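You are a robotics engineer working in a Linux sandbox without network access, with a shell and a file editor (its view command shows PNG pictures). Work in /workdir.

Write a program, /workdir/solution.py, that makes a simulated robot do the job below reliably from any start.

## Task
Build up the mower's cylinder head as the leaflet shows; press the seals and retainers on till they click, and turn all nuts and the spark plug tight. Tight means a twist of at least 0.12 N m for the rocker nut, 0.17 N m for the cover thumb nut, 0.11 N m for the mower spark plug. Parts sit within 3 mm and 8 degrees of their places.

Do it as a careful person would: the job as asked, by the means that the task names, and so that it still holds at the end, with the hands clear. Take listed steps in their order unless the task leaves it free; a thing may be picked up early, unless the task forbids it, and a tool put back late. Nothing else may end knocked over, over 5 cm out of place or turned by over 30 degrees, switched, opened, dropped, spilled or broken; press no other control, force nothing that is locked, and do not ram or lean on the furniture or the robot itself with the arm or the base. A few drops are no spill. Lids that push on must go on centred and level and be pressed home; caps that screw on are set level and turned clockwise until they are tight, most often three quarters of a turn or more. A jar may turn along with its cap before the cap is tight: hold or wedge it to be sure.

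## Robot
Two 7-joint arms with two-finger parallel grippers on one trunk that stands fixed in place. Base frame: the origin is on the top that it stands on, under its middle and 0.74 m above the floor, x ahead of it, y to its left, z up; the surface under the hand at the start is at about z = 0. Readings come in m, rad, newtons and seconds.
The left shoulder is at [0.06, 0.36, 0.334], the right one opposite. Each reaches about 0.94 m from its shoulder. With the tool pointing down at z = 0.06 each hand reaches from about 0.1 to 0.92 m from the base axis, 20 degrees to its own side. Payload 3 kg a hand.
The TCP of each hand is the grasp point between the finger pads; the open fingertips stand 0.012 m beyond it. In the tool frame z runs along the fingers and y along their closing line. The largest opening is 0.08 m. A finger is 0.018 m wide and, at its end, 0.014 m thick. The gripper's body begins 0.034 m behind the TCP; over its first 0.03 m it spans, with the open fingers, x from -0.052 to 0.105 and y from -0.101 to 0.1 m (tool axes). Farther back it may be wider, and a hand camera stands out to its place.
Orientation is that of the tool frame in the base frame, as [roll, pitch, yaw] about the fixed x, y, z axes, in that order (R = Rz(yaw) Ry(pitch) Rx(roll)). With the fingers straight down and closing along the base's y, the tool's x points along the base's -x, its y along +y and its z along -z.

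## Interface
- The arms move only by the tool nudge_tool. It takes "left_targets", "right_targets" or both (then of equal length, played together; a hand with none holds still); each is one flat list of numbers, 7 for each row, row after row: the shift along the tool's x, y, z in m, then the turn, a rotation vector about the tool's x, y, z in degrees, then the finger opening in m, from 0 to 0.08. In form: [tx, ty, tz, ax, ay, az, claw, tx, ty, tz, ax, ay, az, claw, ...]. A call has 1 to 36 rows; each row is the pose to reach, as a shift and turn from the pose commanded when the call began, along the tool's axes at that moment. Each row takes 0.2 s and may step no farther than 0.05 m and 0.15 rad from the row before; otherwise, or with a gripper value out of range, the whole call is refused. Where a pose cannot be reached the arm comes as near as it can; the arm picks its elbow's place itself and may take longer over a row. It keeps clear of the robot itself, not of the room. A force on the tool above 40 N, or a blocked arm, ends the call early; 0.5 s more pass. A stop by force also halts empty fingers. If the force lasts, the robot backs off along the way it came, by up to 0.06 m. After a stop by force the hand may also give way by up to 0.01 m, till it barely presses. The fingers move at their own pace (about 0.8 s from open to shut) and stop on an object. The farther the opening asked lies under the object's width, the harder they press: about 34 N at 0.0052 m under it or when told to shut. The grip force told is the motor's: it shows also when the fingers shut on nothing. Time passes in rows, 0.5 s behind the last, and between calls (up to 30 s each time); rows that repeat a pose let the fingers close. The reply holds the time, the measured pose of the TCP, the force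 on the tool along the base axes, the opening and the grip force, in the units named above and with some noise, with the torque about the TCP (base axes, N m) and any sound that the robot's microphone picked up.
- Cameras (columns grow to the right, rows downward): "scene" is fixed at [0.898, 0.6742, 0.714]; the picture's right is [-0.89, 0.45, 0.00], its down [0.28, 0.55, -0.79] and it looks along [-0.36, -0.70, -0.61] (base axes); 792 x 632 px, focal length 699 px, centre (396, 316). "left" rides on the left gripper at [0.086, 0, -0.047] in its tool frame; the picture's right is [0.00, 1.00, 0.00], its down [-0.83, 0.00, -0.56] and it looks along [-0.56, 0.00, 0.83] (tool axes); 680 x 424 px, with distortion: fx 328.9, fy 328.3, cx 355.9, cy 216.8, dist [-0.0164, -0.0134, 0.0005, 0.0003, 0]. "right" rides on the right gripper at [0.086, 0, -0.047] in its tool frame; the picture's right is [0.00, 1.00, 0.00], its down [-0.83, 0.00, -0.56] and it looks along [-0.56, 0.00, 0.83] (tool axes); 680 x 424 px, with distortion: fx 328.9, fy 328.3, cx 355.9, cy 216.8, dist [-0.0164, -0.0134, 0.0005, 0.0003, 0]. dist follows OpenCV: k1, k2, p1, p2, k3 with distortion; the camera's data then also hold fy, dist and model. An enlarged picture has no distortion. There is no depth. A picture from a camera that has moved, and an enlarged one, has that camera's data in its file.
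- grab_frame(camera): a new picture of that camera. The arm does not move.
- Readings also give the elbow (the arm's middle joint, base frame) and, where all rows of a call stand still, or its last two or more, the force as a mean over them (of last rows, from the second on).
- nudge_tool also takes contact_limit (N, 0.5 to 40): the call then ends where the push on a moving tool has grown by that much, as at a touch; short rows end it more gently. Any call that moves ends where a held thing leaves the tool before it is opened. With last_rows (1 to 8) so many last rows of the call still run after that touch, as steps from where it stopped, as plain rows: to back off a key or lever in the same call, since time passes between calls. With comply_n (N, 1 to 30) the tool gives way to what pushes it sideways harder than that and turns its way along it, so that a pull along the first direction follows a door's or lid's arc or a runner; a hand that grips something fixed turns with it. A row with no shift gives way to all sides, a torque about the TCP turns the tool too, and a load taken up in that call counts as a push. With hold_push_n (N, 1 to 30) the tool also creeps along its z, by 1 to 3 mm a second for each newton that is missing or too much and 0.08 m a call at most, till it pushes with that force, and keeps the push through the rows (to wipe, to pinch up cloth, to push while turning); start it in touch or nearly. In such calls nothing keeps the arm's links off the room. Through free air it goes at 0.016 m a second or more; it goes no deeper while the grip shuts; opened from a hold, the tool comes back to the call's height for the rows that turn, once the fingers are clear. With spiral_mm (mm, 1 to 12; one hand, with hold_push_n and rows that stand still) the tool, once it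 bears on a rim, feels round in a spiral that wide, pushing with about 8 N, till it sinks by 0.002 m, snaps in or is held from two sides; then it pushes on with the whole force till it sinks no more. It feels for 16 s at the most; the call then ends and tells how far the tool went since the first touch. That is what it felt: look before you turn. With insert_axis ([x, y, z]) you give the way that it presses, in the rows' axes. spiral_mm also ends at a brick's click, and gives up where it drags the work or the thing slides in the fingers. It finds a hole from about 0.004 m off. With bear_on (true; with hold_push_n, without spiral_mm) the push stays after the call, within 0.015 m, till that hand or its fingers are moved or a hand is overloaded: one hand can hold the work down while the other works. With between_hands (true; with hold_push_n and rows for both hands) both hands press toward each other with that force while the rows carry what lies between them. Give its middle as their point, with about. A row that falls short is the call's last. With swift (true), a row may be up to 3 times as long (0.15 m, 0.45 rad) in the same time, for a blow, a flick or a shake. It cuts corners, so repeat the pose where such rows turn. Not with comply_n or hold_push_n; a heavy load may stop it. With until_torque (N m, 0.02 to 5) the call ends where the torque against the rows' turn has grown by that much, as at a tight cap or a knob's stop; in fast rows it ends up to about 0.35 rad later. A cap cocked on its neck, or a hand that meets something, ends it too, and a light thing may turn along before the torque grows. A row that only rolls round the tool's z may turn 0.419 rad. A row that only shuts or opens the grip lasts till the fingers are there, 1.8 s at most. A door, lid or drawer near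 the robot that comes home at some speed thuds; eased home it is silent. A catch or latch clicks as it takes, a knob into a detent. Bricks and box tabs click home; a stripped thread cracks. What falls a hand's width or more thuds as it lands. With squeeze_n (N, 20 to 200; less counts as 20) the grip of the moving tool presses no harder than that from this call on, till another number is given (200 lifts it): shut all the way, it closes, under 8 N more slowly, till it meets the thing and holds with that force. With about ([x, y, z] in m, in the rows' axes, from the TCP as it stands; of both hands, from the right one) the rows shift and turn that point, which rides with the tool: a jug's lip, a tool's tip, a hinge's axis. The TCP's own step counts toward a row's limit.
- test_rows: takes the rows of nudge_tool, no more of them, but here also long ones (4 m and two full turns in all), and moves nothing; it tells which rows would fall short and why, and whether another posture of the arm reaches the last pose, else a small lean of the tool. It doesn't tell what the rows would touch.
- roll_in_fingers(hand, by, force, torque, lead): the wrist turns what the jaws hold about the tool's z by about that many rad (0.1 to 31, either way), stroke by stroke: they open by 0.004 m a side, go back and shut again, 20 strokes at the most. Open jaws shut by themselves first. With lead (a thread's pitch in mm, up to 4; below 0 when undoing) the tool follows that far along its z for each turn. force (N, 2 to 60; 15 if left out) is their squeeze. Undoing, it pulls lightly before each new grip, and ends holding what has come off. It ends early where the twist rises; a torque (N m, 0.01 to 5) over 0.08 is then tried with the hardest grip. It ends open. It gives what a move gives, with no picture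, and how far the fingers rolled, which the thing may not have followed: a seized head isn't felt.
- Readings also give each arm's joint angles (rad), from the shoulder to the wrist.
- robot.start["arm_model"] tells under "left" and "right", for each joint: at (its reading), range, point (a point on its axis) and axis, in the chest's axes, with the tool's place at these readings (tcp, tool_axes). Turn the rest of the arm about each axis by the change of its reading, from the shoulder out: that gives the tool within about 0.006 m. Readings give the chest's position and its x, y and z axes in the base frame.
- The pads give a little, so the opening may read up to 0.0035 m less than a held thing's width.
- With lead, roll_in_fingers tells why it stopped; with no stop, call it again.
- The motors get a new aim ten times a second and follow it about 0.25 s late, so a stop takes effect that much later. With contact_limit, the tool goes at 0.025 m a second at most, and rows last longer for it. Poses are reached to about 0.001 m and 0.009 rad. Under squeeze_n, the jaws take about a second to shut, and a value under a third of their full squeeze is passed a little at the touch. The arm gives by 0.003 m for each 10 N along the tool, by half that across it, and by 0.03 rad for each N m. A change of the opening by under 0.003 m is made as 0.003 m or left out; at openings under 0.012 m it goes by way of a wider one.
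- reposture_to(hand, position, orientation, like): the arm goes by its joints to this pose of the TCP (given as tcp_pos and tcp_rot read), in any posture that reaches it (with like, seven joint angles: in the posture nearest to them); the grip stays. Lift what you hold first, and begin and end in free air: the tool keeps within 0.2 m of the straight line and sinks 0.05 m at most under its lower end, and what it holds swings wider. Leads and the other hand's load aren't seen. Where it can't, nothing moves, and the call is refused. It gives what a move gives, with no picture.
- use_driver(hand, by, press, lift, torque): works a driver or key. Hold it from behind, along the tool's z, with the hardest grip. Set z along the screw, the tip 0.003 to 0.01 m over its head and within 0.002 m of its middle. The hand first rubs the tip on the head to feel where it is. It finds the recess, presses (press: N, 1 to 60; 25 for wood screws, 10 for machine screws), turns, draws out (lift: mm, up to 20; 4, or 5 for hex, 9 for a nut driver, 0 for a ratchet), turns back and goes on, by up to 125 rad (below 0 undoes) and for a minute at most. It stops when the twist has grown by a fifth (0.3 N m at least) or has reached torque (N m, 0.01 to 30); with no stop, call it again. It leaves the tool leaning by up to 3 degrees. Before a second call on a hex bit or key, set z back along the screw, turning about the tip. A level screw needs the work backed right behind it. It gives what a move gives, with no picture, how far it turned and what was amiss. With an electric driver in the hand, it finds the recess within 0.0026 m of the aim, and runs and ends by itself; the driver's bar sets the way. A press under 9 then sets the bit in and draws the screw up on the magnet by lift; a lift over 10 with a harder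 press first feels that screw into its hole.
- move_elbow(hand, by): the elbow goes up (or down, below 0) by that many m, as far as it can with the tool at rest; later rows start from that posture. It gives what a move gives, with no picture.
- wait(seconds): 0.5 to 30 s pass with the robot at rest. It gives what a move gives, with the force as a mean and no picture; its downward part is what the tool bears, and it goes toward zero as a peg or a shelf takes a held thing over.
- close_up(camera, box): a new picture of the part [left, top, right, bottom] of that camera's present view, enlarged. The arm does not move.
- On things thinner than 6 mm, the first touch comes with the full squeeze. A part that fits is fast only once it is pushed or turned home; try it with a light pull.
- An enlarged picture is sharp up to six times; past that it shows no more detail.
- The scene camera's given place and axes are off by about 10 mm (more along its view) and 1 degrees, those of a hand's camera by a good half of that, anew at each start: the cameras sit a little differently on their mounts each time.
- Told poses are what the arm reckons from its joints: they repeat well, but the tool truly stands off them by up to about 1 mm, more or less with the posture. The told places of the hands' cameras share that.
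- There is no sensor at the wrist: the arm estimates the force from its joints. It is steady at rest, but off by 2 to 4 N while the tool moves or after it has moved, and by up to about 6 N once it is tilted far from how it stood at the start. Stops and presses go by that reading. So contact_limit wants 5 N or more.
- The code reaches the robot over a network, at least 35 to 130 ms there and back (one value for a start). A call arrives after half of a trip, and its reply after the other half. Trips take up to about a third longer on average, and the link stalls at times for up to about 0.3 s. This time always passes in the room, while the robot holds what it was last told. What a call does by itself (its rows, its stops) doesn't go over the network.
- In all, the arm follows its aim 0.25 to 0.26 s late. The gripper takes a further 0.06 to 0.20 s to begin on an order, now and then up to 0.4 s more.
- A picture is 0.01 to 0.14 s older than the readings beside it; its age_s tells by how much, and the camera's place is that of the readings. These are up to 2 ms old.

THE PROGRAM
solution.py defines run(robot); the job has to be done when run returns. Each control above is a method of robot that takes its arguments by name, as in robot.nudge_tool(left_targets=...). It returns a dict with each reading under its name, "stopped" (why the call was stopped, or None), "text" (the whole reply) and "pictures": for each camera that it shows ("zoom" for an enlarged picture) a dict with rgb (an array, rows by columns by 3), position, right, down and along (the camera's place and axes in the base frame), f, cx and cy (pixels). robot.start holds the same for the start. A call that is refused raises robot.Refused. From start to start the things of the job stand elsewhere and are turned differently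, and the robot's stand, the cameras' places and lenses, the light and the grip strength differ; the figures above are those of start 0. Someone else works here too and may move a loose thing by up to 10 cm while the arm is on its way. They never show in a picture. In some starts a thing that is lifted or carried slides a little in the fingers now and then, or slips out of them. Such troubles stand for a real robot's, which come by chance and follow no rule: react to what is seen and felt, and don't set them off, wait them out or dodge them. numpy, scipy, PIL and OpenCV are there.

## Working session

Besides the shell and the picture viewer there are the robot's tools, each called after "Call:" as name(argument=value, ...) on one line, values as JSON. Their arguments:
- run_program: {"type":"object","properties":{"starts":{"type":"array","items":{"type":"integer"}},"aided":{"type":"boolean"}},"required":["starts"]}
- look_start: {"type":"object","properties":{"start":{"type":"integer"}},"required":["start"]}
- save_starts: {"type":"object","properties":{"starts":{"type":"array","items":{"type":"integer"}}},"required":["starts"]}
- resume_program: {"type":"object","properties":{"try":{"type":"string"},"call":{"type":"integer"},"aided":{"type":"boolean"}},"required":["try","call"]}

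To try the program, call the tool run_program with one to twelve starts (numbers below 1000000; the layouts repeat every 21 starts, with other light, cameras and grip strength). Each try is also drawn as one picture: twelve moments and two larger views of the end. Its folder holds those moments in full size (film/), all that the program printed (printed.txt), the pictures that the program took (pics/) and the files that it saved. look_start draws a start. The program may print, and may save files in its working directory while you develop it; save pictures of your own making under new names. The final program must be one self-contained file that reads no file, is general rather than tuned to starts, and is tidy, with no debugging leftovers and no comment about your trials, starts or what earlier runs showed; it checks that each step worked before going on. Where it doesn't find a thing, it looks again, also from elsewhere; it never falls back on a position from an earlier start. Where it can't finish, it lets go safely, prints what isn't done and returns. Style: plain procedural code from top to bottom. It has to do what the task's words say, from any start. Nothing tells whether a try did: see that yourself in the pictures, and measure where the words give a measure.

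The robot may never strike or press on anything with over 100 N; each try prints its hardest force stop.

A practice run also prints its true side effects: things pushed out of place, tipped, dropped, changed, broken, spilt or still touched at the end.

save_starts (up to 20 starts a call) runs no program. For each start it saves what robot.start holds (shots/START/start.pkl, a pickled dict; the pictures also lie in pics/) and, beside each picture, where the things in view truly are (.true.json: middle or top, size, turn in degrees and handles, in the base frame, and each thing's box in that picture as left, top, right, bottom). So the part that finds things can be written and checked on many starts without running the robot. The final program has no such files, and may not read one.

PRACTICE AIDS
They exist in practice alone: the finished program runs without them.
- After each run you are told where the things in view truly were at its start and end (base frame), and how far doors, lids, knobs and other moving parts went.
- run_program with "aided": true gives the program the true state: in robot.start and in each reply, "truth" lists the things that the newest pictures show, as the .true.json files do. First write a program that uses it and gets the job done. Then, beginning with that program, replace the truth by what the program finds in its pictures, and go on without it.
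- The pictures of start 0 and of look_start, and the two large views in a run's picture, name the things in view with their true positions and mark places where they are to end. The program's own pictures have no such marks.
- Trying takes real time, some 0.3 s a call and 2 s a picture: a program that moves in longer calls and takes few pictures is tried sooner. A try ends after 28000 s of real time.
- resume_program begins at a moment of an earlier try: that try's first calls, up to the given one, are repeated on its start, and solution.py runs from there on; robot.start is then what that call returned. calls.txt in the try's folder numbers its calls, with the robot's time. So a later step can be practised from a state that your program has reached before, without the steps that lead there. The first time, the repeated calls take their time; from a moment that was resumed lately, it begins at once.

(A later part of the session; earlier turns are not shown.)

Call:
run_program(starts=[69,72,74,76], aided=true)

```text
start 69: the program ran to its end; ended at 2073 s after 1345 calls; force stops 3, the hardest at 40 N; side effects: none; picture: runs/041_start69/film.png
truly, at the start (base frame, m): valve spring middle [0.641, 0.022, 0.015], turned 75.0 degrees; pushrod middle [0.336, 0.286, 0.055], turned 62.0 degrees; rocker arm middle [0.588, 0.244, 0.01], turned 86.0 degrees; valve spring middle [0.556, 0.038, 0.015], turned 101.0 degrees; pushrod middle [0.356, 0.323, 0.055], turned 62.0 degrees; rocker arm middle [0.568, 0.334, 0.01], turned 86.0 degrees; guide plate middle [0.594, -0.117, 0.01], turned 123.0 degrees; cork gasket middle [0.369, -0.382, 0.018], turned 58.0 degrees; rocker cover middle [0.595, -0.373, 0.049], turned 79.0 degrees; stem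 seal middle [0.665, 0.126, 0.006], turned 102.0 degrees; spring retainer middle [0.418, 0.125, 0.005], turned 73.0 degrees; rocker nut middle [0.545, 0.146, 0.008], turned 127.0 degrees; cover thumb nut middle [0.521, -0.216, 0.016], turned 116.0 degrees; stem seal middle [0.614, 0.115, 0.006], turned 67.0 degrees; spring retainer middle [0.436, 0.182, 0.005], turned 117.0 degrees; rocker nut middle [0.593, 0.172, 0.008], turned 80.0 degrees
truly, at the end (base frame, m): cork gasket middle [0.416, -0.061, 0.087], turned 90.0 degrees; rocker cover middle [0.415, -0.059, 0.137], turned 90.0 degrees; cover thumb nut middle [0.415, 0.02, 0.109], turned 101.0 degrees; mower spark plug middle [0.509, -0.06, 0.084], turned 130.0 degrees; ribbed board middle [0.369, -0.382, 0.008], turned 58.0 degrees; drilled block middle [0.359, 0.331, 0.018], turned 62.0 degrees
[-0.11, 0.08, 0.14, 0.38, 0.35, 0.26, 0.11, 0.26, 0.17, 0.04] width [16.5, 16.5, 16.5, 16.5, 16.6, 16.8, 16.9, 17.0, 17.0, 17.0]
rocker nut difference [-0.2, -0.19, 0.13, 0.32, 0.34, 0.14, 0.1, 0.2, 0.08, -0.02]
rocker nut before [([0.415, -0.086, 0.146], -108.0, 0)] after [([0.415, -0.086, 0.146], -111.0, 0)]
thumb nut free [-0.24, -0.18, -0.09, -0.06, -0.22, -0.16, -0.19, -0.18, -0.18, -0.18]
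thumb nut held [-0.16, -0.26, -0.12, -0.09, -0.08, -0.04, -0.13, -0.22, -0.18, -0.18] width [21.1, 21.4, 21.4, 21.4, 21.3, 21.2, 21.2, 21.2, 21.5, 21.4]
thumb nut difference [0.08, -0.08, -0.04, -0.02, 0.14, 0.12, 0.06, -0.04, 0.01, 0.01]
thumb nut before [([0.415, -0.14, 0.109], 51.0, 0)] after [([0.415, -0.14, 0.109], 57.0, 0)]
thumb nut free [-0.24, -0.18, -0.09, -0.06, -0.22, -0.16, -0.19, -0.18, -0.18, -0.18]
thumb nut held [-0.24, -0.14, -0.02, 0.03, -0.18, -0.21, -0.22, -0.32, -0.2, -0.2] width [21.4, 21.4, 21.4, 21.5, 21.2, 21.3, 21.2, 21.4, 21.4, 21.4]
thumb nut difference [0.01, 0.04, 0.08, 0.1, 0.04, -0.05, -0.03, -0.14, -0.02, -0.02]
thumb nut before [([0.415, -0.14, 0.109], 51.0, 0)] after [([0.415, -0.14, 0.109], 58.0, 0)]
thumb nut free [0.0, -0.06, 0.05, 0.12, 0.04, 0.12, -0.11, -0.08, -0.02, -0.01]
thumb nut held [-0.08, -0.08, 0.08, 0.02, 0.08, 0.06, 0.29, 0.14, -0.08, -0.12] width [20.9, 21.3, 21.3, 21.3, 21.3, 21.1, 20.9, 21.1, 21.0, 21.3]
thumb nut difference [-0.08, -0.03, 0.03, -0.1, 0.04, -0.05, 0.39, 0.21, -0.06, -0.11]
thumb nut before [] after []
thumb nut free [0.0, -0.06, 0.05, 0.12, 0.04, 0.12, -0.11, -0.08, -0.02, -0.01]
thumb nut held [-0.15, -0.21, -0.15, 0.19, 0.04, 0.15, 0.06, 0.16, 0.19, 0.28] width [21.0, 21.3, 21.3, 21.3, 20.8, 20.8, 20.8, 21.1, 21.3, 21.3]
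thumb nut difference [-0.15, -0.15, -0.2, 0.07, 0.0, 0.04, 0.16, 0.23, 0.2, 0.29]
thumb nut before [] after []
plug free [0.06, -0.11, -0.14, -0.4, -0.1, -0.24, 0.0, -0.2, -0.13, -0.26]
plug held [-0.04, -0.29, -0.3, -0.36, -0.5, -0.26, 0.16, 0.14, 0.32, 0.18] width [22.6, 22.2, 21.8, 21.3, 20.9, 20.4, 20.3, 20.6, 21.0, 21.6]
plug difference [-0.1, -0.18, -0.15, 0.04, -0.4, -0.02, 0.16, 0.34, 0.45, 0.43]
plug before [] after []
plug free [0.06, -0.11, -0.14, -0.4, -0.1, -0.24, 0.0, -0.2, -0.13, -0.26]
plug held [-0.34, -0.12, -0.21, -0.24, -0.17, -0.13, 0.13, 0.18, 0.13, 0.08] width [22.5, 22.0, 21.8, 21.2, 20.9, 20.5, 20.3, 20.6, 21.0, 21.6]
plug difference [-0.4, -0.02, -0.07, 0.16, -0.08, 0.11, 0.13, 0.37, 0.26, 0.34]
plug before [] after []
The cylinder head is built up.

start 72: the program ran to its end; ended at 2157 s after 1362 calls; force stops 3, the hardest at 41 N; side effects: none; picture: runs/041_start72/film.png
truly, at the start (base frame, m): valve spring middle [0.569, 0.092, 0.015], turned 90.0 degrees; pushrod middle [0.416, 0.173, 0.055], turned 118.0 degrees; rocker arm middle [0.545, 0.233, 0.01], turned 72.0 degrees; valve spring middle [0.655, 0.052, 0.015], turned 67.0 degrees; pushrod middle [0.396, 0.21, 0.055], turned 118.0 degrees; rocker arm middle [0.638, 0.248, 0.01], turned 75.0 degrees; guide plate middle [0.567, -0.003, 0.01], turned 108.0 degrees; cork gasket middle [0.28, -0.284, 0.018], turned 108.0 degrees; rocker cover middle [0.581, -0.405, 0.049], turned 92.0 degrees; stem seal middle [0.528, 0.166, 0.006], turned 102.0 degrees; spring retainer middle [0.477, 0.063, 0.005], turned 96.0 degrees; rocker nut middle [0.565, 0.131, 0.008], turned 71.0 degrees; cover thumb nut middle [0.56, -0.142, 0.016], turned 50.0 degrees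; stem seal middle [0.635, 0.115, 0.006], turned 77.0 degrees; spring retainer middle [0.376, 0.08, 0.005], turned 51.0 degrees; rocker nut middle [0.459, 0.325, 0.008], turned 71.0 degrees
truly, at the end (base frame, m): pushrod middle [0.439, -0.086, 0.082], turned -168.0 degrees; rocker arm middle [0.413, -0.086, 0.133], turned 89.0 degrees; pushrod middle [0.439, -0.034, 0.082], turned -168.0 degrees; rocker arm middle [0.412, -0.034, 0.133], turned 89.0 degrees; guide plate middle [0.427, -0.06, 0.095], turned 90.0 degrees; cork gasket middle [0.415, -0.06, 0.087], turned 90.0 degrees; rocker cover middle [0.415, -0.059, 0.137], turned 90.0 degrees; cover thumb nut middle [0.415, 0.02, 0.109], turned 122.0 degrees; mower spark plug middle [0.509, -0.06, 0.084], turned -148.0 degrees
5, 16.5, 16.5]
rocker nut difference [0.18, 0.08, 0.03, 0.13, 0.29, 0.02, -0.02, 0.14, 0.11, 0.03]
rocker nut before [([0.415, -0.086, 0.146], -165.0, 0)] after [([0.415, -0.086, 0.146], -167.0, 0)]
thumb nut free [0.04, 0.04, 0.03, 0.03, 0.12, 0.07, 0.19, 0.1, 0.12, 0.04]
thumb nut held [0.06, 0.12, 0.09, 0.19, 0.08, 0.14, 0.06, 0.08, 0.05, 0.18] width [21.6, 21.6, 21.6, 21.3, 21.1, 21.3, 21.6, 21.6, 21.6, 21.6]
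thumb nut difference [0.01, 0.08, 0.06, 0.16, -0.04, 0.07, -0.13, -0.02, -0.07, 0.14]
thumb nut before [] after []
thumb nut free [0.04, 0.04, 0.03, 0.03, 0.12, 0.07, 0.19, 0.1, 0.12, 0.04]
thumb nut held [0.2, 0.27, 0.14, 0.19, 0.11, 0.12, 0.02, 0.16, 0.23, 0.08] width [21.3, 21.6, 21.3, 21.3, 21.3, 21.6, 21.3, 21.3, 21.1, 21.3]
thumb nut difference [0.15, 0.23, 0.12, 0.16, -0.01, 0.05, -0.16, 0.05, 0.11, 0.04]
thumb nut before [] after []
Setback in fitting the thumb nut: the thumb nut is not in the hand.
thumb nut free [-0.06, -0.08, -0.2, -0.12, -0.12, -0.23, -0.18, -0.22, -0.19, -0.12]
thumb nut held [-0.19, -0.17, -0.12, 0.05, 0.03, -0.04, -0.07, -0.19, -0.14, -0.28] width [21.1, 21.3, 21.3, 21.3, 21.1, 21.1, 21.3, 20.9, 21.1, 21.3]
thumb nut difference [-0.13, -0.09, 0.07, 0.16, 0.16, 0.19, 0.11, 0.03, 0.05, -0.16]
thumb nut before [([0.415, 0.02, 0.109], 123.0, 0)] after [([0.415, 0.02, 0.109], 121.0, 0)]
thumb nut free [-0.06, -0.08, -0.2, -0.12, -0.12, -0.23, -0.18, -0.22, -0.19, -0.12]
thumb nut held [-0.2, -0.34, -0.24, -0.2, -0.04, -0.12, 0.01, -0.24, -0.1, -0.18] width [21.1, 21.3, 21.3, 21.3, 21.3, 21.3, 21.3, 21.1, 20.9, 21.3]
thumb nut difference [-0.15, -0.26, -0.04, -0.09, 0.09, 0.11, 0.19, -0.01, 0.09, -0.06]
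thumb nut before [([0.415, 0.02, 0.109], 123.0, 0)] after [([0.415, 0.02, 0.109], 122.0, 0)]
Setback in fitting the plug: the thread of the plug does not take.
plug free [-0.37, -0.23, -0.24, -0.3, -0.2, -0.28, -0.22, -0.23, -0.16, -0.33]
plug held [0.12, -0.05, 0.02, 0.1, 0.02, 0.11, 0.01, -0.08, -0.1, -0.04] width [20.9, 21.3, 21.8, 22.0, 22.7, 22.9, 23.1, 23.1, 23.3, 23.1]
plug difference [0.5, 0.18, 0.26, 0.4, 0.22, 0.38, 0.24, 0.15, 0.06, 0.3]
plug before [] after []
plug free [-0.37, -0.23, -0.24, -0.3, -0.2, -0.28, -0.22, -0.23, -0.16, -0.33]
plug held [-0.06, -0.06, -0.06, -0.03, -0.08, -0.16, -0.2, -0.16, -0.12, -0.25] width [20.9, 21.1, 21.8, 22.2, 22.4, 22.9, 23.1, 23.1, 23.1, 23.1]
plug difference [0.3, 0.17, 0.18, 0.28, 0.11, 0.12, 0.02, 0.07, 0.04, 0.08]
plug before [] after []
The cylinder head is built up.

start 74: the program ran to its end; ended at 2358 s after 1336 calls; force stops 1, the hardest at 40 N; side effects: none; picture: runs/041_start74/film.png
truly, at the start (base frame, m): valve spring middle [0.548, 0.114, 0.015], turned 84.0 degrees; pushrod middle [0.368, 0.232, 0.055], turned 106.0 degrees; rocker arm middle [0.549, 0.239, 0.01], turned 101.0 degrees; valve spring middle [0.434, 0.229, 0.015], turned 106.0 degrees; pushrod middle [0.357, 0.272, 0.055], turned 106.0 degrees; rocker arm middle [0.477, 0.346, 0.01], turned 65.0 degrees; guide plate middle [0.608, -0.005, 0.01], turned 78.0 degrees; cork gasket middle [0.36, -0.378, 0.018], turned 116.0 degrees; rocker cover middle [0.583, -0.391, 0.049], turned 68.0 degrees; stem seal middle [0.539, 0.196, 0.006], turned 115.0 degrees; spring retainer middle [0.379, 0.141, 0.005], turned 108.0 degrees; rocker nut middle [0.581, 0.174, 0.008], turned 76.0 degrees; cover thumb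 nut middle [0.589, -0.159, 0.016], turned 74.0 degrees; stem seal middle [0.491, 0.162, 0.006], turned 121.0 degrees; spring retainer middle [0.493, 0.079, 0.005], turned 62.0 degrees; rocker nut middle [0.543, 0.286, 0.008], turned 76.0 degrees
truly, at the end (base frame, m): cork gasket middle [0.415, -0.062, 0.087], turned 90.0 degrees; rocker cover middle [0.415, -0.059, 0.138], turned 90.0 degrees; cover thumb nut middle [0.415, -0.14, 0.109], turned 45.0 degrees; cover thumb nut middle [0.505, -0.098, 0.018], turned 118.0 degrees; mower spark plug middle [0.342, 0.323, 0.06], turned 106.0 degrees; ribbed board middle [0.36, -0.378, 0.008], turned 116.0 degrees; drilled block middle [0.354, 0.281, 0.018], turned 106.0 degrees
19, 0.18, 0.03, 0.03, 0.02, -0.08]
rocker nut before [([0.415, -0.034, 0.146], -178.0, 0)] after [([0.415, -0.034, 0.146], -179.0, 0)]
rocker nut free [-0.03, -0.04, 0.06, -0.03, 0.04, -0.01, 0.11, 0.06, 0.06, 0.16]
rocker nut held [-0.02, 0.16, 0.29, 0.2, 0.29, 0.32, 0.18, 0.22, 0.18, 0.08] width [16.6, 16.6, 16.6, 16.6, 16.6, 16.8, 16.8, 16.8, 17.0, 17.0]
rocker nut difference [0.0, 0.19, 0.24, 0.24, 0.25, 0.32, 0.06, 0.16, 0.12, -0.08]
rocker nut before [([0.415, -0.034, 0.146], -178.0, 0)] after [([0.415, -0.034, 0.146], 179.0, 0)]
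rocker nut free [-0.02, 0.06, 0.02, 0.02, 0.06, -0.02, 0.1, 0.06, -0.04, 0.04]
rocker nut held [0.14, 0.1, 0.06, 0.15, 0.22, 0.11, 0.24, 0.26, 0.16, 0.03] width [16.6, 16.2, 16.2, 16.2, 16.2, 16.2, 16.4, 16.6, 16.8, 16.8]
rocker nut difference [0.15, 0.03, 0.04, 0.13, 0.17, 0.12, 0.14, 0.19, 0.2, -0.01]
rocker nut before [([0.415, -0.086, 0.146], 66.0, 0)] after [([0.415, -0.086, 0.146], 63.0, 0)]
rocker nut free [-0.02, 0.06, 0.02, 0.02, 0.06, -0.02, 0.1, 0.06, -0.04, 0.04]
rocker nut held [-0.0, 0.0, 0.04, 0.16, 0.12, 0.09, 0.14, 0.14, 0.16, 0.08] width [16.8, 16.6, 16.6, 16.6, 16.6, 16.6, 16.6, 16.8, 16.8, 17.0]
rocker nut difference [0.01, -0.06, 0.02, 0.14, 0.06, 0.1, 0.05, 0.08, 0.2, 0.04]
rocker nut before [([0.415, -0.086, 0.146], 66.0, 0)] after [([0.415, -0.086, 0.146], 63.0, 0)]
thumb nut free [0.01, 0.0, 0.04, 0.0, -0.1, 0.02, -0.12, -0.02, 0.06, 0.08]
thumb nut held [-0.08, -0.08, -0.1, 0.08, 0.04, 0.15, -0.03, -0.11, -0.18, 0.0] width [21.2, 21.4, 21.4, 21.4, 21.0, 21.2, 21.0, 21.2, 21.4, 21.4]
thumb nut difference [-0.09, -0.08, -0.14, 0.08, 0.15, 0.13, 0.09, -0.09, -0.24, -0.08]
thumb nut before [([0.415, -0.14, 0.109], 28.0, 0)] after [([0.415, -0.14, 0.109], 33.0, 0)]
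thumb nut free [0.01, 0.0, 0.04, 0.0, -0.1, 0.02, -0.12, -0.02, 0.06, 0.08]
thumb nut held [-0.09, -0.1, -0.15, -0.1, 0.01, -0.04, -0.15, -0.1, -0.05, 0.14] width [21.4, 21.4, 21.4, 21.4, 21.2, 21.2, 21.2, 21.4, 21.4, 21.4]
thumb nut difference [-0.1, -0.1, -0.19, -0.1, 0.11, -0.06, -0.03, -0.08, -0.11, 0.06]
thumb nut before [([0.415, -0.14, 0.109], 28.0, 0)] after [([0.415, -0.14, 0.109], 36.0, 0)]
Setback in fitting the thumb nut: stopped in row 10 (left hand): the held thing left the tool.
Setback in fitting the thumb nut: no thumb nut is to be found.
Setback in fitting the thumb nut: no thumb nut is to be found.
Setback in fitting the thumb nut: no thumb nut is to be found.
Stopped: no thumb nut is to be found.
Not done: thumb nut, plug.

start 76: the program ran to its end; ended at 1962 s after 1182 calls; force stops 1, the hardest at 40 N; side effects: none; picture: runs/041_start76/film.png
truly, at the start (base frame, m): valve spring middle [0.462, 0.095, 0.015], turned 94.0 degrees; pushrod middle [0.355, 0.265, 0.055], turned 63.0 degrees; rocker arm middle [0.563, 0.223, 0.01], turned 63.0 degrees; valve spring middle [0.564, 0.149, 0.015], turned 115.0 degrees; pushrod middle [0.374, 0.302, 0.055], turned 63.0 degrees; rocker arm middle [0.593, 0.326, 0.01], turned 106.0 degrees; guide plate middle [0.643, -0.024, 0.01], turned 98.0 degrees; cork gasket middle [0.381, -0.334, 0.018], turned 93.0 degrees; rocker cover middle [0.587, -0.418, 0.049], turned 84.0 degrees; stem seal middle [0.537, 0.027, 0.006], turned 79.0 degrees; spring retainer middle [0.53, 0.072, 0.005], turned 95.0 degrees; rocker nut middle [0.474, 0.252, 0.008], turned 72.0 degrees; cover thumb nut middle [0.592, -0.132, 0.016], turned 66.0 degrees; stem seal middle [0.569, 0.092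, 0.006], turned 70.0 degrees; spring retainer middle [0.496, 0.163, 0.005], turned 96.0 degrees; rocker nut middle [0.508, 0.292, 0.008], turned 87.0 degrees
truly, at the end (base frame, m): pushrod middle [0.439, -0.086, 0.082], turned 140.0 degrees; rocker arm middle [0.413, -0.086, 0.133], turned 90.0 degrees; pushrod middle [0.439, -0.034, 0.082], turned 130.0 degrees; rocker arm middle [0.413, -0.034, 0.133], turned 89.0 degrees; guide plate middle [0.427, -0.06, 0.095], turned 91.0 degrees; cork gasket middle [0.415, -0.06, 0.087], turned 90.0 degrees; rocker cover middle [0.415, -0.059, 0.137], turned 90.0 degrees; cover thumb nut middle [0.415, -0.14, 0.109], turned 83.0 degrees; mower spark plug middle [0.509, -0.06, 0.084], turned 130.0 degrees; ribbed board middle [0.381, -0.334, 0.008], turned 93.0 degrees; drilled block middle [0.378, 0.311, 0.018], turned 63.0 degrees
 0.3, 0.16, 0.15, 0.23, 0.24]
rocker nut held [0.32, 0.16, 0.08, -0.02, 0.29, 0.12, 0.14, 0.26, 0.34, 0.38] width [17.1, 17.3, 17.3, 17.3, 17.1, 16.9, 16.8, 16.6, 16.6, 16.6]
rocker nut difference [0.17, -0.11, -0.16, -0.19, 0.28, -0.18, -0.01, 0.11, 0.1, 0.14]
rocker nut before [([0.415, -0.086, 0.146], 159.0, 0)] after [([0.415, -0.086, 0.146], 158.0, 0)]
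thumb nut free [-0.06, -0.03, -0.16, -0.14, -0.03, -0.0, -0.1, -0.06, -0.04, -0.06]
thumb nut held [-0.04, -0.08, -0.06, -0.1, 0.04, 0.04, -0.04, -0.16, -0.14, -0.04] width [21.6, 21.5, 21.7, 21.7, 21.7, 21.5, 21.7, 21.5, 21.5, 21.7]
thumb nut difference [0.02, -0.04, 0.1, 0.04, 0.06, 0.04, 0.06, -0.1, -0.1, 0.02]
thumb nut before [] after []
thumb nut free [-0.06, -0.03, -0.16, -0.14, -0.03, -0.0, -0.1, -0.06, -0.04, -0.06]
thumb nut held [-0.07, -0.05, -0.1, 0.02, 0.03, -0.06, -0.1, -0.12, 0.01, -0.05] width [21.5, 21.7, 21.6, 21.7, 21.5, 21.6, 21.5, 21.5, 21.7, 21.7]
thumb nut difference [-0.01, -0.02, 0.06, 0.16, 0.06, -0.05, -0.01, -0.06, 0.06, 0.01]
thumb nut before [] after []
thumb nut free [-0.08, 0.28, 0.24, 0.34, 0.14, 0.19, 0.29, 0.2, 0.3, 0.25]
thumb nut held [0.34, 0.29, 0.31, 0.16, 0.24, 0.28, 0.43, 0.31, 0.21, 0.3] width [21.5, 21.3, 21.5, 21.5, 21.5, 21.5, 21.5, 21.5, 21.5, 21.5]
thumb nut difference [0.42, 0.01, 0.06, -0.17, 0.1, 0.09, 0.14, 0.11, -0.09, 0.04]
thumb nut before [([0.415, 0.02, 0.109], 53.0, 0)] after [([0.415, 0.02, 0.109], 51.0, 0)]
thumb nut free [-0.08, 0.28, 0.24, 0.34, 0.14, 0.19, 0.29, 0.2, 0.3, 0.25]
thumb nut held [0.12, 0.23, -0.02, 0.12, 0.1, 0.28, 0.22, 0.34, 0.16, 0.29] width [21.5, 21.5, 21.5, 21.5, 21.5, 21.5, 21.5, 21.5, 21.5, 21.6]
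thumb nut difference [0.2, -0.05, -0.26, -0.21, -0.04, 0.09, -0.06, 0.14, -0.14, 0.04]
thumb nut before [([0.415, 0.02, 0.109], 53.0, 0)] after [([0.415, 0.02, 0.109], 52.0, 0)]
plug free [-0.06, 0.15, 0.14, 0.08, -0.05, 0.27, -0.05, 0.11, 0.14, 0.18]
plug held [0.16, 0.04, -0.04, 0.01, -0.08, 0.1, 0.25, 0.49, 0.53, 0.4] width [22.3, 22.2, 21.7, 21.3, 20.8, 20.6, 20.3, 20.6, 21.1, 21.5]
plug difference [0.21, -0.11, -0.18, -0.07, -0.03, -0.17, 0.3, 0.38, 0.4, 0.21]
plug before [] after []
plug free [-0.06, 0.15, 0.14, 0.08, -0.05, 0.27, -0.05, 0.11, 0.14, 0.18]
plug held [0.06, 0.25, 0.04, 0.16, -0.12, 0.1, 0.41, 0.44, 0.6, 0.46] width [22.3, 22.2, 21.7, 21.3, 20.8, 20.4, 20.3, 20.6, 21.1, 21.5]
plug difference [0.12, 0.1, -0.1, 0.09, -0.06, -0.17, 0.46, 0.34, 0.46, 0.27]
plug before [] after []
The cylinder head is built up.
```

```bash
cd /workdir; cp final_040.py solution.py; cmp solution.py runs/040_start76/solution.py && echo restored; for d in runs/041_start*; do echo "== $d"; cat $d/printed.txt; done
```

```text
restored
== runs/041_start69
Setback in fitting the seal: the seal is no longer where it was.
Setback in fitting the spring: stopped in row 8 (left hand): the held thing left the tool.
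Setback in fitting the spring: something is in the way of the spring.
Setback in fitting the spring: stopped in row 4 (left hand): the held thing left the tool.
rocker nut free [0.08, 0.06, -0.0, 0.15, 0.19, 0.02, -0.09, 0.02, -0.05, -0.06]
rocker nut held [0.1, 0.16, 0.01, 0.12, 0.22, 0.35, 0.32, 0.17, 0.16, 0.29] width [16.5, 16.5, 16.5, 16.5, 16.5, 16.7, 16.9, 16.9, 17.0, 17.0]
rocker nut difference [0.02, 0.1, 0.02, -0.03, 0.03, 0.32, 0.41, 0.15, 0.22, 0.36]
rocker nut before [([0.415, -0.034, 0.146], 73.0, 0)] after [([0.415, -0.034, 0.146], 70.0, 0)]
rocker nut free [0.08, 0.06, -0.0, 0.15, 0.19, 0.02, -0.09, 0.02, -0.05, -0.06]
rocker nut held [-0.1, 0.1, 0.23, 0.15, 0.08, 0.11, 0.15, 0.22, 0.35, 0.4] width [16.7, 16.6, 16.5, 16.5, 16.5, 16.5, 16.7, 16.8, 16.9, 17.0]
rocker nut difference [-0.18, 0.04, 0.24, 0.0, -0.11, 0.08, 0.24, 0.2, 0.4, 0.46]
rocker nut before [([0.415, -0.034, 0.146], 73.0, 0)] after [([0.415, -0.034, 0.146], 67.0, 0)]
rocker nut free [0.08, 0.28, 0.01, 0.06, 0.01, 0.12, 0.01, 0.06, 0.08, 0.06]
rocker nut held [0.08, 0.1, 0.2, 0.34, 0.2, 0.15, 0.24, 0.03, 0.06, 0.26] width [16.5, 16.5, 16.5, 16.5, 16.7, 16.9, 16.9, 17.0, 17.0, 16.9]
rocker nut difference [-0.01, -0.18, 0.19, 0.28, 0.2, 0.04, 0.24, -0.03, -0.02, 0.2]
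rocker nut before [([0.415, -0.086, 0.146], -108.0, 0)] after [([0.415, -0.086, 0.146], -110.0, 0)]
rocker nut free [0.08, 0.28, 0.01, 0.06, 0.01, 0.12, 0.01, 0.06, 0.08, 0.06]
rocker nut held [-0.11, 0.08, 0.14, 0.38, 0.35, 0.26, 0.11, 0.26, 0.17, 0.04] width [16.5, 16.5, 16.5, 16.5, 16.6, 16.8, 16.9, 17.0, 17.0, 17.0]
rocker nut difference [-0.2, -0.19, 0.13, 0.32, 0.34, 0.14, 0.1, 0.2, 0.08, -0.02]
rocker nut before [([0.415, -0.086, 0.146], -108.0, 0)] after [([0.415, -0.086, 0.146], -111.0, 0)]
thumb nut free [-0.24, -0.18, -0.09, -0.06, -0.22, -0.16, -0.19, -0.18, -0.18, -0.18]
thumb nut held [-0.16, -0.26, -0.12, -0.09, -0.08, -0.04, -0.13, -0.22, -0.18, -0.18] width [21.1, 21.4, 21.4, 21.4, 21.3, 21.2, 21.2, 21.2, 21.5, 21.4]
thumb nut difference [0.08, -0.08, -0.04, -0.02, 0.14, 0.12, 0.06, -0.04, 0.01, 0.01]
thumb nut before [([0.415, -0.14, 0.109], 51.0, 0)] after [([0.415, -0.14, 0.109], 57.0, 0)]
thumb nut free [-0.24, -0.18, -0.09, -0.06, -0.22, -0.16, -0.19, -0.18, -0.18, -0.18]
thumb nut held [-0.24, -0.14, -0.02, 0.03, -0.18, -0.21, -0.22, -0.32, -0.2, -0.2] width [21.4, 21.4, 21.4, 21.5, 21.2, 21.3, 21.2, 21.4, 21.4, 21.4]
thumb nut difference [0.01, 0.04, 0.08, 0.1, 0.04, -0.05, -0.03, -0.14, -0.02, -0.02]
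thumb nut before [([0.415, -0.14, 0.109], 51.0, 0)] after [([0.415, -0.14, 0.109], 58.0, 0)]
thumb nut free [0.0, -0.06, 0.05, 0.12, 0.04, 0.12, -0.11, -0.08, -0.02, -0.01]
thumb nut held [-0.08, -0.08, 0.08, 0.02, 0.08, 0.06, 0.29, 0.14, -0.08, -0.12] width [20.9, 21.3, 21.3, 21.3, 21.3, 21.1, 20.9, 21.1, 21.0, 21.3]
thumb nut difference [-0.08, -0.03, 0.03, -0.1, 0.04, -0.05, 0.39, 0.21, -0.06, -0.11]
thumb nut before [] after []
thumb nut free [0.0, -0.06, 0.05, 0.12, 0.04, 0.12, -0.11, -0.08, -0.02, -0.01]
thumb nut held [-0.15, -0.21, -0.15, 0.19, 0.04, 0.15, 0.06, 0.16, 0.19, 0.28] width [21.0, 21.3, 21.3, 21.3, 20.8, 20.8, 20.8, 21.1, 21.3, 21.3]
thumb nut difference [-0.15, -0.15, -0.2, 0.07, 0.0, 0.04, 0.16, 0.23, 0.2, 0.29]
thumb nut before [] after []
plug free [0.06, -0.11, -0.14, -0.4, -0.1, -0.24, 0.0, -0.2, -0.13, -0.26]
plug held [-0.04, -0.29, -0.3, -0.36, -0.5, -0.26, 0.16, 0.14, 0.32, 0.18] width [22.6, 22.2, 21.8, 21.3, 20.9, 20.4, 20.3, 20.6, 21.0, 21.6]
plug difference [-0.1, -0.18, -0.15, 0.04, -0.4, -0.02, 0.16, 0.34, 0.45, 0.43]
plug before [] after []
plug free [0.06, -0.11, -0.14, -0.4, -0.1, -0.24, 0.0, -0.2, -0.13, -0.26]
plug held [-0.34, -0.12, -0.21, -0.24, -0.17, -0.13, 0.13, 0.18, 0.13, 0.08] width [22.5, 22.0, 21.8, 21.2, 20.9, 20.5, 20.3, 20.6, 21.0, 21.6]
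plug difference [-0.4, -0.02, -0.07, 0.16, -0.08, 0.11, 0.13, 0.37, 0.26, 0.34]
plug before [] after []
The cylinder head is built up.
== runs/041_start72
Setback in fitting the spring: the spring is not in the hand.
Setback in fitting the rocker: stopped in row 4 (left hand): the held thing left the tool.
Setback in fitting the rocker: the rocker is no longer where it was.
Setback in fitting the rocker: the rocker is no longer where it was.
Setback in fitting the rocker: the rocker is no longer where it was.
Setback in fitting the rocker: the rocker is no longer where it was.
rocker nut free [-0.06, -0.18, -0.18, -0.24, -0.16, -0.14, -0.11, -0.14, -0.08, -0.2]
rocker nut held [0.0, -0.01, 0.02, -0.01, -0.02, 0.0, 0.12, 0.04, -0.02, -0.06] width [16.5, 16.5, 16.5, 16.5, 16.7, 16.9, 16.9, 16.9, 16.9, 16.9]
rocker nut difference [0.06, 0.16, 0.2, 0.23, 0.15, 0.14, 0.23, 0.18, 0.06, 0.15]
rocker nut before [([0.415, -0.034, 0.146], 149.0, 0)] after [([0.415, -0.034, 0.146], 147.0, 0)]
rocker nut free [-0.06, -0.18, -0.18, -0.24, -0.16, -0.14, -0.11, -0.14, -0.08, -0.2]
rocker nut held [-0.09, 0.12, 0.08, 0.08, 0.04, 0.2, 0.02, -0.03, 0.02, -0.06] width [16.5, 16.5, 16.5, 16.5, 16.7, 16.9, 16.9, 16.9, 16.9, 16.9]
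rocker nut difference [-0.03, 0.29, 0.26, 0.32, 0.2, 0.34, 0.13, 0.11, 0.1, 0.15]
rocker nut before [([0.415, -0.034, 0.146], 149.0, 0)] after [([0.415, -0.034, 0.146], 146.0, 0)]
rocker nut free [-0.23, -0.15, -0.12, -0.23, -0.29, -0.15, -0.15, -0.18, -0.16, -0.04]
rocker nut held [-0.12, -0.08, -0.12, -0.19, -0.08, -0.12, -0.16, -0.19, -0.13, -0.04] width [16.9, 16.9, 16.9, 16.9, 16.9, 16.7, 16.5, 16.5, 16.5, 16.5]
rocker nut difference [0.12, 0.06, 0.0, 0.04, 0.2, 0.03, -0.01, -0.01, 0.02, -0.01]
rocker nut before [([0.415, -0.086, 0.146], -165.0, 0)] after [([0.415, -0.086, 0.146], -166.0, 0)]
rocker nut free [-0.23, -0.15, -0.12, -0.23, -0.29, -0.15, -0.15, -0.18, -0.16, -0.04]
rocker nut held [-0.05, -0.07, -0.09, -0.1, 0.0, -0.13, -0.16, -0.04, -0.05, -0.01] width [16.9, 16.9, 16.9, 16.9, 16.9, 16.9, 16.7, 16.5, 16.5, 16.5]
rocker nut difference [0.18, 0.08, 0.03, 0.13, 0.29, 0.02, -0.02, 0.14, 0.11, 0.03]
rocker nut before [([0.415, -0.086, 0.146], -165.0, 0)] after [([0.415, -0.086, 0.146], -167.0, 0)]
thumb nut free [0.04, 0.04, 0.03, 0.03, 0.12, 0.07, 0.19, 0.1, 0.12, 0.04]
thumb nut held [0.06, 0.12, 0.09, 0.19, 0.08, 0.14, 0.06, 0.08, 0.05, 0.18] width [21.6, 21.6, 21.6, 21.3, 21.1, 21.3, 21.6, 21.6, 21.6, 21.6]
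thumb nut difference [0.01, 0.08, 0.06, 0.16, -0.04, 0.07, -0.13, -0.02, -0.07, 0.14]
thumb nut before [] after []
thumb nut free [0.04, 0.04, 0.03, 0.03, 0.12, 0.07, 0.19, 0.1, 0.12, 0.04]
thumb nut held [0.2, 0.27, 0.14, 0.19, 0.11, 0.12, 0.02, 0.16, 0.23, 0.08] width [21.3, 21.6, 21.3, 21.3, 21.3, 21.6, 21.3, 21.3, 21.1, 21.3]
thumb nut difference [0.15, 0.23, 0.12, 0.16, -0.01, 0.05, -0.16, 0.05, 0.11, 0.04]
thumb nut before [] after []
Setback in fitting the thumb nut: the thumb nut is not in the hand.
thumb nut free [-0.06, -0.08, -0.2, -0.12, -0.12, -0.23, -0.18, -0.22, -0.19, -0.12]
thumb nut held [-0.19, -0.17, -0.12, 0.05, 0.03, -0.04, -0.07, -0.19, -0.14, -0.28] width [21.1, 21.3, 21.3, 21.3, 21.1, 21.1, 21.3, 20.9, 21.1, 21.3]
thumb nut difference [-0.13, -0.09, 0.07, 0.16, 0.16, 0.19, 0.11, 0.03, 0.05, -0.16]
thumb nut before [([0.415, 0.02, 0.109], 123.0, 0)] after [([0.415, 0.02, 0.109], 121.0, 0)]
thumb nut free [-0.06, -0.08, -0.2, -0.12, -0.12, -0.23, -0.18, -0.22, -0.19, -0.12]
thumb nut held [-0.2, -0.34, -0.24, -0.2, -0.04, -0.12, 0.01, -0.24, -0.1, -0.18] width [21.1, 21.3, 21.3, 21.3, 21.3, 21.3, 21.3, 21.1, 20.9, 21.3]
thumb nut difference [-0.15, -0.26, -0.04, -0.09, 0.09, 0.11, 0.19, -0.01, 0.09, -0.06]
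thumb nut before [([0.415, 0.02, 0.109], 123.0, 0)] after [([0.415, 0.02, 0.109], 122.0, 0)]
Setback in fitting the plug: the thread of the plug does not take.
plug free [-0.37, -0.23, -0.24, -0.3, -0.2, -0.28, -0.22, -0.23, -0.16, -0.33]
plug held [0.12, -0.05, 0.02, 0.1, 0.02, 0.11, 0.01, -0.08, -0.1, -0.04] width [20.9, 21.3, 21.8, 22.0, 22.7, 22.9, 23.1, 23.1, 23.3, 23.1]
plug difference [0.5, 0.18, 0.26, 0.4, 0.22, 0.38, 0.24, 0.15, 0.06, 0.3]
plug before [] after []
plug free [-0.37, -0.23, -0.24, -0.3, -0.2, -0.28, -0.22, -0.23, -0.16, -0.33]
plug held [-0.06, -0.06, -0.06, -0.03, -0.08, -0.16, -0.2, -0.16, -0.12, -0.25] width [20.9, 21.1, 21.8, 22.2, 22.4, 22.9, 23.1, 23.1, 23.1, 23.1]
plug difference [0.3, 0.17, 0.18, 0.28, 0.11, 0.12, 0.02, 0.07, 0.04, 0.08]
plug before [] after []
The cylinder head is built up.
== runs/041_start74
Setback in fitting the spring: stopped in row 7 (left hand): the held thing left the tool.
rocker nut free [-0.03, -0.04, 0.06, -0.03, 0.04, -0.01, 0.11, 0.06, 0.06, 0.16]
rocker nut held [-0.02, 0.17, 0.15, 0.22, 0.24, 0.18, 0.14, 0.08, 0.08, 0.08] width [16.6, 16.4, 16.6, 16.6, 16.8, 16.8, 16.8, 17.0, 17.0, 16.8]
rocker nut difference [0.01, 0.2, 0.1, 0.25, 0.19, 0.18, 0.03, 0.03, 0.02, -0.08]
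rocker nut before [([0.415, -0.034, 0.146], -178.0, 0)] after [([0.415, -0.034, 0.146], -179.0, 0)]
rocker nut free [-0.03, -0.04, 0.06, -0.03, 0.04, -0.01, 0.11, 0.06, 0.06, 0.16]
rocker nut held [-0.02, 0.16, 0.29, 0.2, 0.29, 0.32, 0.18, 0.22, 0.18, 0.08] width [16.6, 16.6, 16.6, 16.6, 16.6, 16.8, 16.8, 16.8, 17.0, 17.0]
rocker nut difference [0.0, 0.19, 0.24, 0.24, 0.25, 0.32, 0.06, 0.16, 0.12, -0.08]
rocker nut before [([0.415, -0.034, 0.146], -178.0, 0)] after [([0.415, -0.034, 0.146], 179.0, 0)]
rocker nut free [-0.02, 0.06, 0.02, 0.02, 0.06, -0.02, 0.1, 0.06, -0.04, 0.04]
rocker nut held [0.14, 0.1, 0.06, 0.15, 0.22, 0.11, 0.24, 0.26, 0.16, 0.03] width [16.6, 16.2, 16.2, 16.2, 16.2, 16.2, 16.4, 16.6, 16.8, 16.8]
rocker nut difference [0.15, 0.03, 0.04, 0.13, 0.17, 0.12, 0.14, 0.19, 0.2, -0.01]
rocker nut before [([0.415, -0.086, 0.146], 66.0, 0)] after [([0.415, -0.086, 0.146], 63.0, 0)]
rocker nut free [-0.02, 0.06, 0.02, 0.02, 0.06, -0.02, 0.1, 0.06, -0.04, 0.04]
rocker nut held [-0.0, 0.0, 0.04, 0.16, 0.12, 0.09, 0.14, 0.14, 0.16, 0.08] width [16.8, 16.6, 16.6, 16.6, 16.6, 16.6, 16.6, 16.8, 16.8, 17.0]
rocker nut difference [0.01, -0.06, 0.02, 0.14, 0.06, 0.1, 0.05, 0.08, 0.2, 0.04]
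rocker nut before [([0.415, -0.086, 0.146], 66.0, 0)] after [([0.415, -0.086, 0.146], 63.0, 0)]
thumb nut free [0.01, 0.0, 0.04, 0.0, -0.1, 0.02, -0.12, -0.02, 0.06, 0.08]
thumb nut held [-0.08, -0.08, -0.1, 0.08, 0.04, 0.15, -0.03, -0.11, -0.18, 0.0] width [21.2, 21.4, 21.4, 21.4, 21.0, 21.2, 21.0, 21.2, 21.4, 21.4]
thumb nut difference [-0.09, -0.08, -0.14, 0.08, 0.15, 0.13, 0.09, -0.09, -0.24, -0.08]
thumb nut before [([0.415, -0.14, 0.109], 28.0, 0)] after [([0.415, -0.14, 0.109], 33.0, 0)]
thumb nut free [0.01, 0.0, 0.04, 0.0, -0.1, 0.02, -0.12, -0.02, 0.06, 0.08]
thumb nut held [-0.09, -0.1, -0.15, -0.1, 0.01, -0.04, -0.15, -0.1, -0.05, 0.14] width [21.4, 21.4, 21.4, 21.4, 21.2, 21.2, 21.2, 21.4, 21.4, 21.4]
thumb nut difference [-0.1, -0.1, -0.19, -0.1, 0.11, -0.06, -0.03, -0.08, -0.11, 0.06]
thumb nut before [([0.415, -0.14, 0.109], 28.0, 0)] after [([0.415, -0.14, 0.109], 36.0, 0)]
Setback in fitting the thumb nut: stopped in row 10 (left hand): the held thing left the tool.
Setback in fitting the thumb nut: no thumb nut is to be found.
Setback in fitting the thumb nut: no thumb nut is to be found.
Setback in fitting the thumb nut: no thumb nut is to be found.
Stopped: no thumb nut is to be found.
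Not done: thumb nut, plug.
== runs/041_start76
rocker nut free [-0.03, 0.12, 0.22, 0.16, 0.28, 0.18, 0.22, 0.03, 0.04, 0.1]
rocker nut held [0.36, 0.22, 0.21, 0.24, 0.34, 0.26, 0.28, 0.17, 0.19, 0.26] width [16.9, 16.6, 16.6, 16.6, 16.6, 16.6, 16.9, 17.1, 17.3, 17.3]
rocker nut difference [0.39, 0.1, -0.02, 0.09, 0.06, 0.09, 0.06, 0.14, 0.15, 0.16]
rocker nut before [([0.415, -0.034, 0.146], -146.0, 0)] after [([0.415, -0.034, 0.146], -147.0, 0)]
rocker nut free [-0.03, 0.12, 0.22, 0.16, 0.28, 0.18, 0.22, 0.03, 0.04, 0.1]
rocker nut held [0.12, -0.04, -0.04, 0.03, 0.26, 0.22, 0.25, 0.55, 0.3, 0.32] width [16.9, 16.8, 16.6, 16.6, 16.6, 16.8, 16.9, 16.9, 17.1, 17.3]
rocker nut difference [0.15, -0.15, -0.26, -0.12, -0.02, 0.04, 0.03, 0.52, 0.26, 0.22]
rocker nut before [([0.415, -0.034, 0.146], -146.0, 0)] after [([0.415, -0.034, 0.146], -148.0, 0)]
rocker nut free [0.15, 0.26, 0.24, 0.18, 0.0, 0.3, 0.16, 0.15, 0.23, 0.24]
rocker nut held [0.2, 0.03, 0.16, 0.12, 0.1, 0.05, 0.16, -0.02, 0.2, 0.33] width [17.1, 17.3, 17.3, 17.1, 17.1, 16.9, 16.6, 16.6, 16.6, 16.6]
rocker nut difference [0.06, -0.23, -0.08, -0.06, 0.1, -0.24, 0.01, -0.16, -0.03, 0.09]
rocker nut before [([0.415, -0.086, 0.146], 159.0, 0)] after [([0.415, -0.086, 0.146], 159.0, 0)]
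rocker nut free [0.15, 0.26, 0.24, 0.18, 0.0, 0.3, 0.16, 0.15, 0.23, 0.24]
rocker nut held [0.32, 0.16, 0.08, -0.02, 0.29, 0.12, 0.14, 0.26, 0.34, 0.38] width [17.1, 17.3, 17.3, 17.3, 17.1, 16.9, 16.8, 16.6, 16.6, 16.6]
rocker nut difference [0.17, -0.11, -0.16, -0.19, 0.28, -0.18, -0.01, 0.11, 0.1, 0.14]
rocker nut before [([0.415, -0.086, 0.146], 159.0, 0)] after [([0.415, -0.086, 0.146], 158.0, 0)]
thumb nut free [-0.06, -0.03, -0.16, -0.14, -0.03, -0.0, -0.1, -0.06, -0.04, -0.06]
thumb nut held [-0.04, -0.08, -0.06, -0.1, 0.04, 0.04, -0.04, -0.16, -0.14, -0.04] width [21.6, 21.5, 21.7, 21.7, 21.7, 21.5, 21.7, 21.5, 21.5, 21.7]
thumb nut difference [0.02, -0.04, 0.1, 0.04, 0.06, 0.04, 0.06, -0.1, -0.1, 0.02]
thumb nut before [] after []
thumb nut free [-0.06, -0.03, -0.16, -0.14, -0.03, -0.0, -0.1, -0.06, -0.04, -0.06]
thumb nut held [-0.07, -0.05, -0.1, 0.02, 0.03, -0.06, -0.1, -0.12, 0.01, -0.05] width [21.5, 21.7, 21.6, 21.7, 21.5, 21.6, 21.5, 21.5, 21.7, 21.7]
thumb nut difference [-0.01, -0.02, 0.06, 0.16, 0.06, -0.05, -0.01, -0.06, 0.06, 0.01]
thumb nut before [] after []
thumb nut free [-0.08, 0.28, 0.24, 0.34, 0.14, 0.19, 0.29, 0.2, 0.3, 0.25]
thumb nut held [0.34, 0.29, 0.31, 0.16, 0.24, 0.28, 0.43, 0.31, 0.21, 0.3] width [21.5, 21.3, 21.5, 21.5, 21.5, 21.5, 21.5, 21.5, 21.5, 21.5]
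thumb nut difference [0.42, 0.01, 0.06, -0.17, 0.1, 0.09, 0.14, 0.11, -0.09, 0.04]
thumb nut before [([0.415, 0.02, 0.109], 53.0, 0)] after [([0.415, 0.02, 0.109], 51.0, 0)]
thumb nut free [-0.08, 0.28, 0.24, 0.34, 0.14, 0.19, 0.29, 0.2, 0.3, 0.25]
thumb nut held [0.12, 0.23, -0.02, 0.12, 0.1, 0.28, 0.22, 0.34, 0.16, 0.29] width [21.5, 21.5, 21.5, 21.5, 21.5, 21.5, 21.5, 21.5, 21.5, 21.6]
thumb nut difference [0.2, -0.05, -0.26, -0.21, -0.04, 0.09, -0.06, 0.14, -0.14, 0.04]
thumb nut before [([0.415, 0.02, 0.109], 53.0, 0)] after [([0.415, 0.02, 0.109], 52.0, 0)]
plug free [-0.06, 0.15, 0.14, 0.08, -0.05, 0.27, -0.05, 0.11, 0.14, 0.18]
plug held [0.16, 0.04, -0.04, 0.01, -0.08, 0.1, 0.25, 0.49, 0.53, 0.4] width [22.3, 22.2, 21.7, 21.3, 20.8, 20.6, 20.3, 20.6, 21.1, 21.5]
plug difference [0.21, -0.11, -0.18, -0.07, -0.03, -0.17, 0.3, 0.38, 0.4, 0.21]
plug before [] after []
plug free [-0.06, 0.15, 0.14, 0.08, -0.05, 0.27, -0.05, 0.11, 0.14, 0.18]
plug held [0.06, 0.25, 0.04, 0.16, -0.12, 0.1, 0.41, 0.44, 0.6, 0.46] width [22.3, 22.2, 21.7, 21.3, 20.8, 20.4, 20.3, 20.6, 21.1, 21.5]
plug difference [0.12, 0.1, -0.1, 0.09, -0.06, -0.17, 0.46, 0.34, 0.46, 0.27]
plug before [] after []
The cylinder head is built up.
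```

```bash
cd /workdir; ls; ls runs | sed 's/_start.*//' | uniq -c | tr '\n' ' '; echo; grep -l -i "roll_in" runs/*/calls.txt | head -20; grep -l -i -E "thumb" runs/*/solution.py | head -20; ls *.md 2>/dev/null; uptime; nproc
```

```text
E27.pkl
F23.pkl
F24.pkl
L34.pkl
R12.pkl
__pycache__
brief.py
build.py
build.sh
cal.pkl
cal0.py
cal1.py
cal2.py
calls.py
chat.py
chk.py
crop.py
cstat.py
dev.py
devrun.py
dims.py
e1.py
e2.py
ed.py
exp1.py
exp2.py
exp3.py
exp4.py
exp5.py
exp6.py
exprun.py
final.py
final_036.py
final_040.py
geo.py
harness.py
kin.py
m1.txt
m2.txt
mock.py
mont.py
picm.py
picr.py
pics
pr.sh
prog.py
r1.txt
r2.txt
raw.py
replay.py
runs
shots
showfit.py
showlog.py
slides.py
snap.py
snaps
solution.py
src
src_v1
src_v2
src_v3
src_v4
src_v5
src_v6
src_v7
start0
stress.py
swiv.py
t1.py
t10.py
t11.py
t12.py
t13.py
t14.py
t15.py
t16.py
t17.py
t18.py
t19.py
t2.py
t20.py
t21.py
t21_1.txt
t21_2.txt
t21b.py
t22.py
t22b.py
t23.py
t24.py
t25.py
t26.py
t27.py
t28.py
t29.py
t3.py
t30.py
t31.py
t32.py
t33.py
t34.py
t35.py
t36.py
t37.py
t38.py
t39.py
t4.py
t40.py
t41.py
t42.py
t43.py
t44.py
t45.py
t46.py
t47.py
t48.py
t49.py
t5.py
t6.py
t7.py
t8.py
t9.py
twist.py
vis.py
yawtrack.py
      1 002       1 003       1 004       1 005       1 006       1 007       1 008       1 009       1 010       1 011       1 012       1 013       1 014       6 015       1 016       1 017       1 018       4 019       4 020       4 021       2 022       4 023       4 024       4 025       1 026       4 027       4 028       8 029       8 030      12 031      12 032       1 033      12 034      12 035      12 036      12 037      12 039      12 040       4 041 
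runs/011_start0/calls.txt
runs/012_start0/calls.txt
runs/013_start0/calls.txt
runs/014_start0/calls.txt
runs/018_start0/calls.txt
runs/022_start1/calls.txt
runs/022_start43/calls.txt
runs/004_start0/solution.py
runs/016_start0/solution.py
runs/017_start0/solution.py
runs/018_start0/solution.py
runs/019_start2/solution.py
runs/019_start5/solution.py
runs/019_start7/solution.py
runs/019_start9/solution.py
runs/025_start10/solution.py
runs/025_start11/solution.py
runs/025_start12/solution.py
runs/025_start13/solution.py
runs/036_start20/solution.py
runs/036_start44/solution.py
runs/036_start45/solution.py
runs/036_start46/solution.py
runs/036_start47/solution.py
runs/036_start48/solution.py
runs/036_start49/solution.py
runs/036_start50/solution.py
 15:03:34 up 22:06,  0 users,  load average: 0.01, 0.07, 0.06
2
```

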